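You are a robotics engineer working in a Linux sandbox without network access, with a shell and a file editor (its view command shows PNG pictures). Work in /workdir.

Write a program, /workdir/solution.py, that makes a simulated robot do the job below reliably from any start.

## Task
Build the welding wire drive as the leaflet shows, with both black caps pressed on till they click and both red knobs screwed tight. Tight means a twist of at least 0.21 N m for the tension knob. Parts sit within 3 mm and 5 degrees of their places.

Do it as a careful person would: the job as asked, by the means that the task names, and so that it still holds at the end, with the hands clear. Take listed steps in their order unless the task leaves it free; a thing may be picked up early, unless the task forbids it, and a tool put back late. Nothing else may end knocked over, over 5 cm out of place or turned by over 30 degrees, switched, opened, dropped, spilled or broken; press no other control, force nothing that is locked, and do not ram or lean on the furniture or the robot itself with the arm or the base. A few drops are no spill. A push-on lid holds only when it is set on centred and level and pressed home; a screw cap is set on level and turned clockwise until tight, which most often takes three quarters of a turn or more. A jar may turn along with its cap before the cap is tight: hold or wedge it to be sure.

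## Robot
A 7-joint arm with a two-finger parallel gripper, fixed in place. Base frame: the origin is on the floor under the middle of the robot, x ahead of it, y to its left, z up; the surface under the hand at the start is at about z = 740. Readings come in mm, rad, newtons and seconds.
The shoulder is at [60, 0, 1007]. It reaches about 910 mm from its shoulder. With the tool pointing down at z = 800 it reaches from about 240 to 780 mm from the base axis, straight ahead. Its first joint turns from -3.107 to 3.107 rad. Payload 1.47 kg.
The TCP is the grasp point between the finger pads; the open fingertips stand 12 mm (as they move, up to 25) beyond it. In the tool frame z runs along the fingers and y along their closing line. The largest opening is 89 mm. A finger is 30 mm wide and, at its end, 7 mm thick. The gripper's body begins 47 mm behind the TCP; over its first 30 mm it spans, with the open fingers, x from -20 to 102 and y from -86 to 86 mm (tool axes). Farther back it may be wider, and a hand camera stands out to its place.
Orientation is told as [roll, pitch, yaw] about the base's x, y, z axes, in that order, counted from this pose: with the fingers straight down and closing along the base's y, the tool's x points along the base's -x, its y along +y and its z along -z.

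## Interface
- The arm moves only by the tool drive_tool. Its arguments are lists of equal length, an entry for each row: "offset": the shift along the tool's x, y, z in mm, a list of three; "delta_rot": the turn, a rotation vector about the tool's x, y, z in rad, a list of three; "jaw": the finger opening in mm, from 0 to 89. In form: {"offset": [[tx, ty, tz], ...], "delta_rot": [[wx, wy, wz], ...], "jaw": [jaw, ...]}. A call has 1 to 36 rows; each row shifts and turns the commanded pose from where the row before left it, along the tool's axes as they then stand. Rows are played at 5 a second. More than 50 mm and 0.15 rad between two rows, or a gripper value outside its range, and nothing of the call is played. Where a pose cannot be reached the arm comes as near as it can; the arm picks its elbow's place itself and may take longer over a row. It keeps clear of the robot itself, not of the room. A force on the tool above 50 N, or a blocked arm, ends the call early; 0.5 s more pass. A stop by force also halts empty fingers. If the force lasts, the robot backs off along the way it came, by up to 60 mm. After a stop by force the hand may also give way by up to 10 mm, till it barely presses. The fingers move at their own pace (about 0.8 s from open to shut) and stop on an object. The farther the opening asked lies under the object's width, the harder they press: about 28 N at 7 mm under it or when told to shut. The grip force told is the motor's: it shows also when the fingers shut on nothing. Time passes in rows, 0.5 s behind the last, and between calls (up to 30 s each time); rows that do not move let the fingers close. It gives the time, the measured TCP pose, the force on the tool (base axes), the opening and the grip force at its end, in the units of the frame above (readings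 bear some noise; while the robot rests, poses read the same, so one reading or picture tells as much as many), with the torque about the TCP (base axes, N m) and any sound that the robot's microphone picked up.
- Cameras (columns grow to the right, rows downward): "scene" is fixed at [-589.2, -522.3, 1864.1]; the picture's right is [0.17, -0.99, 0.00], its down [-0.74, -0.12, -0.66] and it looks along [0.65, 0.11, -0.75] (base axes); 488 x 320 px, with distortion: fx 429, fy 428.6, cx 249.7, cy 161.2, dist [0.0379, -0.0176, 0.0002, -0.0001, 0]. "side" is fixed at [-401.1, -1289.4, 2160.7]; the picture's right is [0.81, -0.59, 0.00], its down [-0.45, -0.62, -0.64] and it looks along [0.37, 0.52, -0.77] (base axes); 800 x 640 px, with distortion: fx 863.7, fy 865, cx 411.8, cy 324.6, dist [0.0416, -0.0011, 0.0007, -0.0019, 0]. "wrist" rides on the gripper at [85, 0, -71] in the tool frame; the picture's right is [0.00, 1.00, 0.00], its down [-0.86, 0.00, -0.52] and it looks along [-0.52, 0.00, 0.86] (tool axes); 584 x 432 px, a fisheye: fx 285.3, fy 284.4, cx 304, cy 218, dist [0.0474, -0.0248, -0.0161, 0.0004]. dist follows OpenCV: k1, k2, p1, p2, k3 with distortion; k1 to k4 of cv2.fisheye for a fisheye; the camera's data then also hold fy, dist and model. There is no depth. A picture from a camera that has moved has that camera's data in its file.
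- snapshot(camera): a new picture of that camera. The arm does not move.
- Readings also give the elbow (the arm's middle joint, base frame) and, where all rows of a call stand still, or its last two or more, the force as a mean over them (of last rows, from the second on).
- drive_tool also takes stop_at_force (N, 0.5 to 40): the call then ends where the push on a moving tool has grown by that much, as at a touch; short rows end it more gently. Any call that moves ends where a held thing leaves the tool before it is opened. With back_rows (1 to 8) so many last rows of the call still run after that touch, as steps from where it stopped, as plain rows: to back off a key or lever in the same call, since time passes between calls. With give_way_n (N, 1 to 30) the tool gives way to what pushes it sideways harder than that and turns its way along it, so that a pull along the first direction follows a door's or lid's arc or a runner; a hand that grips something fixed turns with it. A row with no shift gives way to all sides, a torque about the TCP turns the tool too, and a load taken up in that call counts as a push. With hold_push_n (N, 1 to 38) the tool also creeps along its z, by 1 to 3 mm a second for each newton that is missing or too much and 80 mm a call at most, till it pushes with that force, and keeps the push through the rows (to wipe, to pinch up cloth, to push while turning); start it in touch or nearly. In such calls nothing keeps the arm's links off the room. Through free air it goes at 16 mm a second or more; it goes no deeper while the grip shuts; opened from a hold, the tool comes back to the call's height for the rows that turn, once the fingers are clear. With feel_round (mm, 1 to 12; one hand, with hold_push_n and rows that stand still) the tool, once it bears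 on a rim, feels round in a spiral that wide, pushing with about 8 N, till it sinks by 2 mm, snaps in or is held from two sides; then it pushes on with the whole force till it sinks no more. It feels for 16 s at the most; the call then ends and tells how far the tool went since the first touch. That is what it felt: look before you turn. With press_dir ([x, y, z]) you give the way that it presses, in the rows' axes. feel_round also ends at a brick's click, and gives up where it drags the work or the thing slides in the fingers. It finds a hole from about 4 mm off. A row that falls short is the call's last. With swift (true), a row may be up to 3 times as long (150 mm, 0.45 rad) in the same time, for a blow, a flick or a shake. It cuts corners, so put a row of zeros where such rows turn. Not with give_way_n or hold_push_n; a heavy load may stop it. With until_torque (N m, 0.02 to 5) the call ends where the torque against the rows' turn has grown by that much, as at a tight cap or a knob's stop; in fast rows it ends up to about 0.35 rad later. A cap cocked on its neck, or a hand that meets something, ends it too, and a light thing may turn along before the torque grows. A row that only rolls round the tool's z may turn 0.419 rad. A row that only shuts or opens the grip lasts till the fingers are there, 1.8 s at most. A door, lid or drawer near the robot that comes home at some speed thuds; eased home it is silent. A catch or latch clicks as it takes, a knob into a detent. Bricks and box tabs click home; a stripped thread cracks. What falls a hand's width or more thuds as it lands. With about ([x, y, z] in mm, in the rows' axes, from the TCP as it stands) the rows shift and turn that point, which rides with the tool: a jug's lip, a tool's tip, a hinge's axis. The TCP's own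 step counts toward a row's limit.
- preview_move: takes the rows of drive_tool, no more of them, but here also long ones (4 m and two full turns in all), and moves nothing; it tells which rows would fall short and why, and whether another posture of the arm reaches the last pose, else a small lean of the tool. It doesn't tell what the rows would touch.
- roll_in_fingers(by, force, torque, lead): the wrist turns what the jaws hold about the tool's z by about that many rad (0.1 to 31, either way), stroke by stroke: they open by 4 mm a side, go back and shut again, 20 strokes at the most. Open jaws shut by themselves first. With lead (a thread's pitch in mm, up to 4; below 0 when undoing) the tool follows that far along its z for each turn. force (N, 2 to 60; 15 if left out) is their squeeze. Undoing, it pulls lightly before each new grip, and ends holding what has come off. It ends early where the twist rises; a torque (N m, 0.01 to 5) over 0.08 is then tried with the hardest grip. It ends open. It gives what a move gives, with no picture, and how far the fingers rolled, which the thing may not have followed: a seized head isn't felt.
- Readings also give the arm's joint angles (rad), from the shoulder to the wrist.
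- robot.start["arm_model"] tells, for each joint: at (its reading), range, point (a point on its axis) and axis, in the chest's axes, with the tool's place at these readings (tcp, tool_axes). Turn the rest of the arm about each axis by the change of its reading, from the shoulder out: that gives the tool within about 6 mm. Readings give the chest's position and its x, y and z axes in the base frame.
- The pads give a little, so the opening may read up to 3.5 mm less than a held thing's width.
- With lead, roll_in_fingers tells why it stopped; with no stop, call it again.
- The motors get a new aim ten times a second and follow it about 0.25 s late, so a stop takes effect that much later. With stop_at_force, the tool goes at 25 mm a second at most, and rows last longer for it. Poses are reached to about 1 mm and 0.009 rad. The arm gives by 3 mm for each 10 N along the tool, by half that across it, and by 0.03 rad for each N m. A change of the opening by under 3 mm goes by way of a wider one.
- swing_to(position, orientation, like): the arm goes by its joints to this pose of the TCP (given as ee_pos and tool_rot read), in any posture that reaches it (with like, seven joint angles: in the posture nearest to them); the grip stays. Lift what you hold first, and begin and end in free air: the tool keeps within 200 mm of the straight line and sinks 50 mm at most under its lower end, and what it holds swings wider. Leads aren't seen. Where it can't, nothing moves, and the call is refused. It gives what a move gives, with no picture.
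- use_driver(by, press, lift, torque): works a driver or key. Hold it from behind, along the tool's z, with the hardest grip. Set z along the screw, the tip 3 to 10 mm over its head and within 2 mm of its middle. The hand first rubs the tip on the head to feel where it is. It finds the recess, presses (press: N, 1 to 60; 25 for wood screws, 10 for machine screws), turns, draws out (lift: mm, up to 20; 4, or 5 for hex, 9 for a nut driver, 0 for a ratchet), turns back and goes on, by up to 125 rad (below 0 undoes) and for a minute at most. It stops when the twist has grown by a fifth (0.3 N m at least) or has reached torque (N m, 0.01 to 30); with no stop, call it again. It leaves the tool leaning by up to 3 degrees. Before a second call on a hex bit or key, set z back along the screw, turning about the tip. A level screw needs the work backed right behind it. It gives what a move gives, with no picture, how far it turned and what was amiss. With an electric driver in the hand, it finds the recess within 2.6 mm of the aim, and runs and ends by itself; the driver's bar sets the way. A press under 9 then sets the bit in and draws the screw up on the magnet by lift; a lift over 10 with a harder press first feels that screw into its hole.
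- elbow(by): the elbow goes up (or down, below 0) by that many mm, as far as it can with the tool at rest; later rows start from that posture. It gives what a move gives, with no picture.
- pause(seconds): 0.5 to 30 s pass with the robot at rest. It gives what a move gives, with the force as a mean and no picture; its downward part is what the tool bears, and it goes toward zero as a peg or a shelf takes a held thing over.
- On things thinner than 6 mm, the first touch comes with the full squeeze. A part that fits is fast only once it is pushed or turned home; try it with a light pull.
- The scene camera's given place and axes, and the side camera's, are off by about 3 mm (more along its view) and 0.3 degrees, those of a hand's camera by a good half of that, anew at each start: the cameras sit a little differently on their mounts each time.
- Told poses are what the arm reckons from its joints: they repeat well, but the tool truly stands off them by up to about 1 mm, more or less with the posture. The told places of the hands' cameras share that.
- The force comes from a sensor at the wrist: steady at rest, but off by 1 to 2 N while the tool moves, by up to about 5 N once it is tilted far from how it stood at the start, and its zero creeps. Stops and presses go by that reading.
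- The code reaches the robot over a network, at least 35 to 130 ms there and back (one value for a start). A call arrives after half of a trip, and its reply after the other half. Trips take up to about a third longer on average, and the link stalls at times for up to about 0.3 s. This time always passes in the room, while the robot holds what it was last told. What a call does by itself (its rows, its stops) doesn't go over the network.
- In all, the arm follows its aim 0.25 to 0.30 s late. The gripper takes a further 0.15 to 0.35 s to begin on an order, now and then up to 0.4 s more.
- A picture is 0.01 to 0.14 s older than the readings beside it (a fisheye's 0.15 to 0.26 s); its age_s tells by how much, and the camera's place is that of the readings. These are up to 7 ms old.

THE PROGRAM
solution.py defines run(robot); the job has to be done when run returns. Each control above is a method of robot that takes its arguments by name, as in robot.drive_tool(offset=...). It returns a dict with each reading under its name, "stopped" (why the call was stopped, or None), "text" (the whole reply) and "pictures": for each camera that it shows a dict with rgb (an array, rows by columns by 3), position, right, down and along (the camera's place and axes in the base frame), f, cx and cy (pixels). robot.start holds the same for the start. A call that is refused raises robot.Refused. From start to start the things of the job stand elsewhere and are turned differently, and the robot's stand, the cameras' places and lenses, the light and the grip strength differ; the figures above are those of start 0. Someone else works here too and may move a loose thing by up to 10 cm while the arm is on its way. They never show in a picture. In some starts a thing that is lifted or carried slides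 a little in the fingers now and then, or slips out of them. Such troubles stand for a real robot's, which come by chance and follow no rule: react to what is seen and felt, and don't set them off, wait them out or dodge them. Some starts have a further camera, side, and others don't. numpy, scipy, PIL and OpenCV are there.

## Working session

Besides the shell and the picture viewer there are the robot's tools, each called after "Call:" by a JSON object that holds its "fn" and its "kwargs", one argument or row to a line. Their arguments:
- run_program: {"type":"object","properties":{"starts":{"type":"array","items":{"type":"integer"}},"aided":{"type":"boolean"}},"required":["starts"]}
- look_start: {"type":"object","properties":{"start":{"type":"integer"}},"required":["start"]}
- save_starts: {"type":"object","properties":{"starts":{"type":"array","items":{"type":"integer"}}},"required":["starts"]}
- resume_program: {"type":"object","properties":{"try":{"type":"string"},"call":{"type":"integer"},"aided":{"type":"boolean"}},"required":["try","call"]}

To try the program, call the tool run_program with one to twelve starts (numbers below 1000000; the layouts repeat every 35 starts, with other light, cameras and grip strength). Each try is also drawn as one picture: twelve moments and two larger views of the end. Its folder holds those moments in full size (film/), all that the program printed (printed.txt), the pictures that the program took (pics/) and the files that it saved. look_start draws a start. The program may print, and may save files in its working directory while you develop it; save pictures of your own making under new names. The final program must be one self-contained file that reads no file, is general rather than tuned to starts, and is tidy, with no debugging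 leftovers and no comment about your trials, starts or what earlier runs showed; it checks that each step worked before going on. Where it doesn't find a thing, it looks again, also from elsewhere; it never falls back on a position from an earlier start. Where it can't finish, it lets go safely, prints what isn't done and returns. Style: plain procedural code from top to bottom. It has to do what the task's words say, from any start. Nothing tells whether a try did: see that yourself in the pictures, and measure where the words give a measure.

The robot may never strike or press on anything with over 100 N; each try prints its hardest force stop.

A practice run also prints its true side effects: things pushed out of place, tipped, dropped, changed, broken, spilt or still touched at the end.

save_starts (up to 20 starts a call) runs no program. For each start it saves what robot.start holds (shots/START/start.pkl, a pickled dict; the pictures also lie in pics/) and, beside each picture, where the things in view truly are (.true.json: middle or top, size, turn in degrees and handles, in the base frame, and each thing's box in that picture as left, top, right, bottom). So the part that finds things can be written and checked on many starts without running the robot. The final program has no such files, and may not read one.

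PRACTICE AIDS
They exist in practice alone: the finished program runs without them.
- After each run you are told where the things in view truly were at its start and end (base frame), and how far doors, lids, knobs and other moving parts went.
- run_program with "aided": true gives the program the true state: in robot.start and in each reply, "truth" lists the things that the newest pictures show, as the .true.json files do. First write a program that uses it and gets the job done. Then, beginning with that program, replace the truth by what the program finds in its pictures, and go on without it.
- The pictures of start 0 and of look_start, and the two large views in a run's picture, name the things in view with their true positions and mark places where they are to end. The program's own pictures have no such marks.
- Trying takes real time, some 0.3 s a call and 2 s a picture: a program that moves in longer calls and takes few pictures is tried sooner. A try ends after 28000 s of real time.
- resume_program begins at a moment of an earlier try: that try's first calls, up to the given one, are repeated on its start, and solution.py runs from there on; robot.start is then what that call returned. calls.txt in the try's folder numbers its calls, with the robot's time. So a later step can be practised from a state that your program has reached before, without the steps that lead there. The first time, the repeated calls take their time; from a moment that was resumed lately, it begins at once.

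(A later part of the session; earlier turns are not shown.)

Call:
{"fn": "resume_program", "kwargs": {
  "try": "033_start141",
  "call": 241,
  "aided": true
}}

```text
start 141: the program ran to its end; ended at 823 s after 63 calls; force stops 0; side effects: none; picture: runs/034_start141/film.png
truly, at the start (base frame, mm): wire drive base middle [429.0, 482.0, 783.0], turned -44.0 degrees; drive pinion middle [365.0, 704.0, 752.0], turned 39.0 degrees; wire guide middle [222.0, 453.0, 757.0], turned -82.0 degrees; roll gear middle [339.0, 353.0, 752.0], turned -49.0 degrees; feed roll middle [133.0, 603.0, 747.0], turned 153.0 degrees; pressure arm middle [684.0, 269.0, 752.0], turned 62.0 degrees; wire guide middle [440.0, 270.0, 757.0], turned -23.0 degrees; roll gear middle [121.0, 706.0, 752.0], turned -160.0 degrees; feed roll middle [45.0, 639.0, 747.0], turned -46.0 degrees; pressure arm middle [500.0, 133.0, 752.0], turned -12.0 degrees; roll cap middle [383.0, 229.0, 748.0], turned 89.0 degrees; tension knob middle [596.0, 365.0, 752.0], turned 135.0 degrees; roll cap middle [668.0, 112.0, 748.0], turned -64.0 degrees; tension knob middle [634.0, 324.0, 752.0], turned 124.0 degrees; green plug middle [713.0, -40.0, 749.0], turned 45.0 degrees; black plug middle [737.0, -115.0, 749.0], turned 45.0 degrees
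truly, at the end (base frame, mm): wire drive base middle [429.0, 482.0, 783.0], turned -44.0 degrees; drive pinion middle [372.0, 441.0, 788.0], turned 27.0 degrees; wire guide middle [330.0, 541.0, 784.0], turned -44.0 degrees; roll gear middle [356.0, 488.0, 788.0], turned -11.0 degrees; feed roll middle [356.0, 489.0, 793.0], turned 103.0 degrees; pressure arm middle [449.0, 454.0, 800.0], turned 136.0 degrees; wire guide middle [402.0, 471.0, 784.0], turned -44.0 degrees; roll gear middle [420.0, 426.0, 788.0], turned 169.0 degrees; feed roll middle [420.0, 426.0, 793.0], turned -71.0 degrees; pressure arm middle [384.0, 517.0, 800.0], turned 136.0 degrees; roll cap middle [355.0, 488.0, 810.0], turned 112.0 degrees; tension knob middle [361.0, 540.0, 824.0], turned -178.0 degrees; roll cap middle [420.0, 426.0, 810.0], turned -25.0 degrees; tension knob middle [472.0, 433.0, 824.0], turned 117.0 degrees; leaflet middle [643.0, 604.0, 873.0], turned -42.0 degrees
degrees short of where it was left : N m 33:0.02 27:0.08 21:0.10 15:0.18 9:0.22 7:0.30 0:0.47 0:0.27 0:0.22 0:0.13 0:0.18
degrees short of where it was left : N m 0:0.33 0:0.28 0:0.21 0:0.12 0:0.24 -1:0.25 -1:0.25 -1:0.20 -1:0.01 -1:0.24 -1:0.27
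```

```bash
cd /workdir && cp dev/final_v6.py solution.py && cmp solution.py runs/033_start141/solution.py && echo "same as tested" && python3 -m py_compile solution.py; grep -n -i -E 'truth|#DEV|open\(|pickle|imread|imwrite|\blog\(|sleep|start [0-9]|earlier run|print\(' solution.py; grep -n -E '^(import|from) ' solution.py; sed -n '/^def fingertips_at/,/^def is_at_seat/p;/^def fasten_in_place/,/^def look_closely/p' solution.py
```

```text
same as tested
307:    red, green, blue = np.moveaxis(np.log(cv2.GaussianBlur(np.asarray(rgb, np.float32), (0, 0), 0.6) + 6.0), 2, 0)
1477:        print("The robot refused a move:", refusal)
1480:    print("Not fitted: " + ", ".join(left) if left else "The wire drive is built: caps clicked, knobs tight.")
10:import itertools
12:import cv2
13:import numpy as np
14:from scipy.ndimage import gaussian_filter1d
15:from scipy.spatial.transform import Rotation
def fingertips_at(step, height, heading):
    """The pose in which the fingertips stand at a height over the bottom of the seated part."""
    return pose_of(on_base(step[1]) + UP * (height + tip_length(0)), hand_axes(heading))


def press_cap(top):
    """Press the cap with shut fingers till it is heard to click; fingers that grip it could pull it off again."""
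    for force in (14, 24, 24, 32):
        if job["clicked"]:
            break
        fly(raised(top, 16))
        set_jaw(0)
        move(raised(top, -20), stop_at_force=force)
        fly(raised(top, 16), rest=1)
    job["jaw"] = 40.0
    fly(raised(top, HOVER - 10), rest=3)
    return job["clicked"]


def screw_knob(step):
    """Turn the knob down its stud; tells whether the twist rose to the set torque at the end of the thread.

    The hand can creep from stroke to stroke, so it is set back on the knob after every few.
    """
    point, lowest = job["pose"][:3].copy(), fingertips_at(step, GRIP_HEIGHTS[step[0]], 0.0)[2]
    for _ in range(10):
        reply = note(job["robot"].roll_in_fingers(by=KNOB_TURN, force=15, torque=KNOB_TORQUE, lead=THREAD_PITCH))
        lose_aim()
        if "rose to the torque" in reply["text"] or "on nothing" in reply["text"]:
            break
        point[2] = max(point[2] - THREAD_PITCH * KNOB_TURN / (2 * np.pi), lowest)
        job["jaw"] = 44.0
        move(np.r_[point, job["aim"][3], 0.0, 0.0], stop_at_force=8)
    return "rose to the torque" in reply["text"] and point[2] - lowest < 0.6 * THREAD_LENGTH


def is_at_seat(part, step, slack=1.0):
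def fasten_in_place(step, part, heading):
    """Fasten a cap or a knob that is on its pin already; tells whether it then sits fast."""
    grip = fingertips_at(step, GRIP_HEIGHTS[step[0]] + max(part["at"][2] - seated(step)["at"][2], 0), heading)
    job["jaw"] = 44.0
    if not travel(raised(grip, HOVER)):
        return False
    if step[0] == "tension knob":
        job["fast"] = move(grip, stop_at_force=6) and screw_knob(step)
        let_go(44.0)
    return finish(step, heading)


def look_closely(step, point):
```

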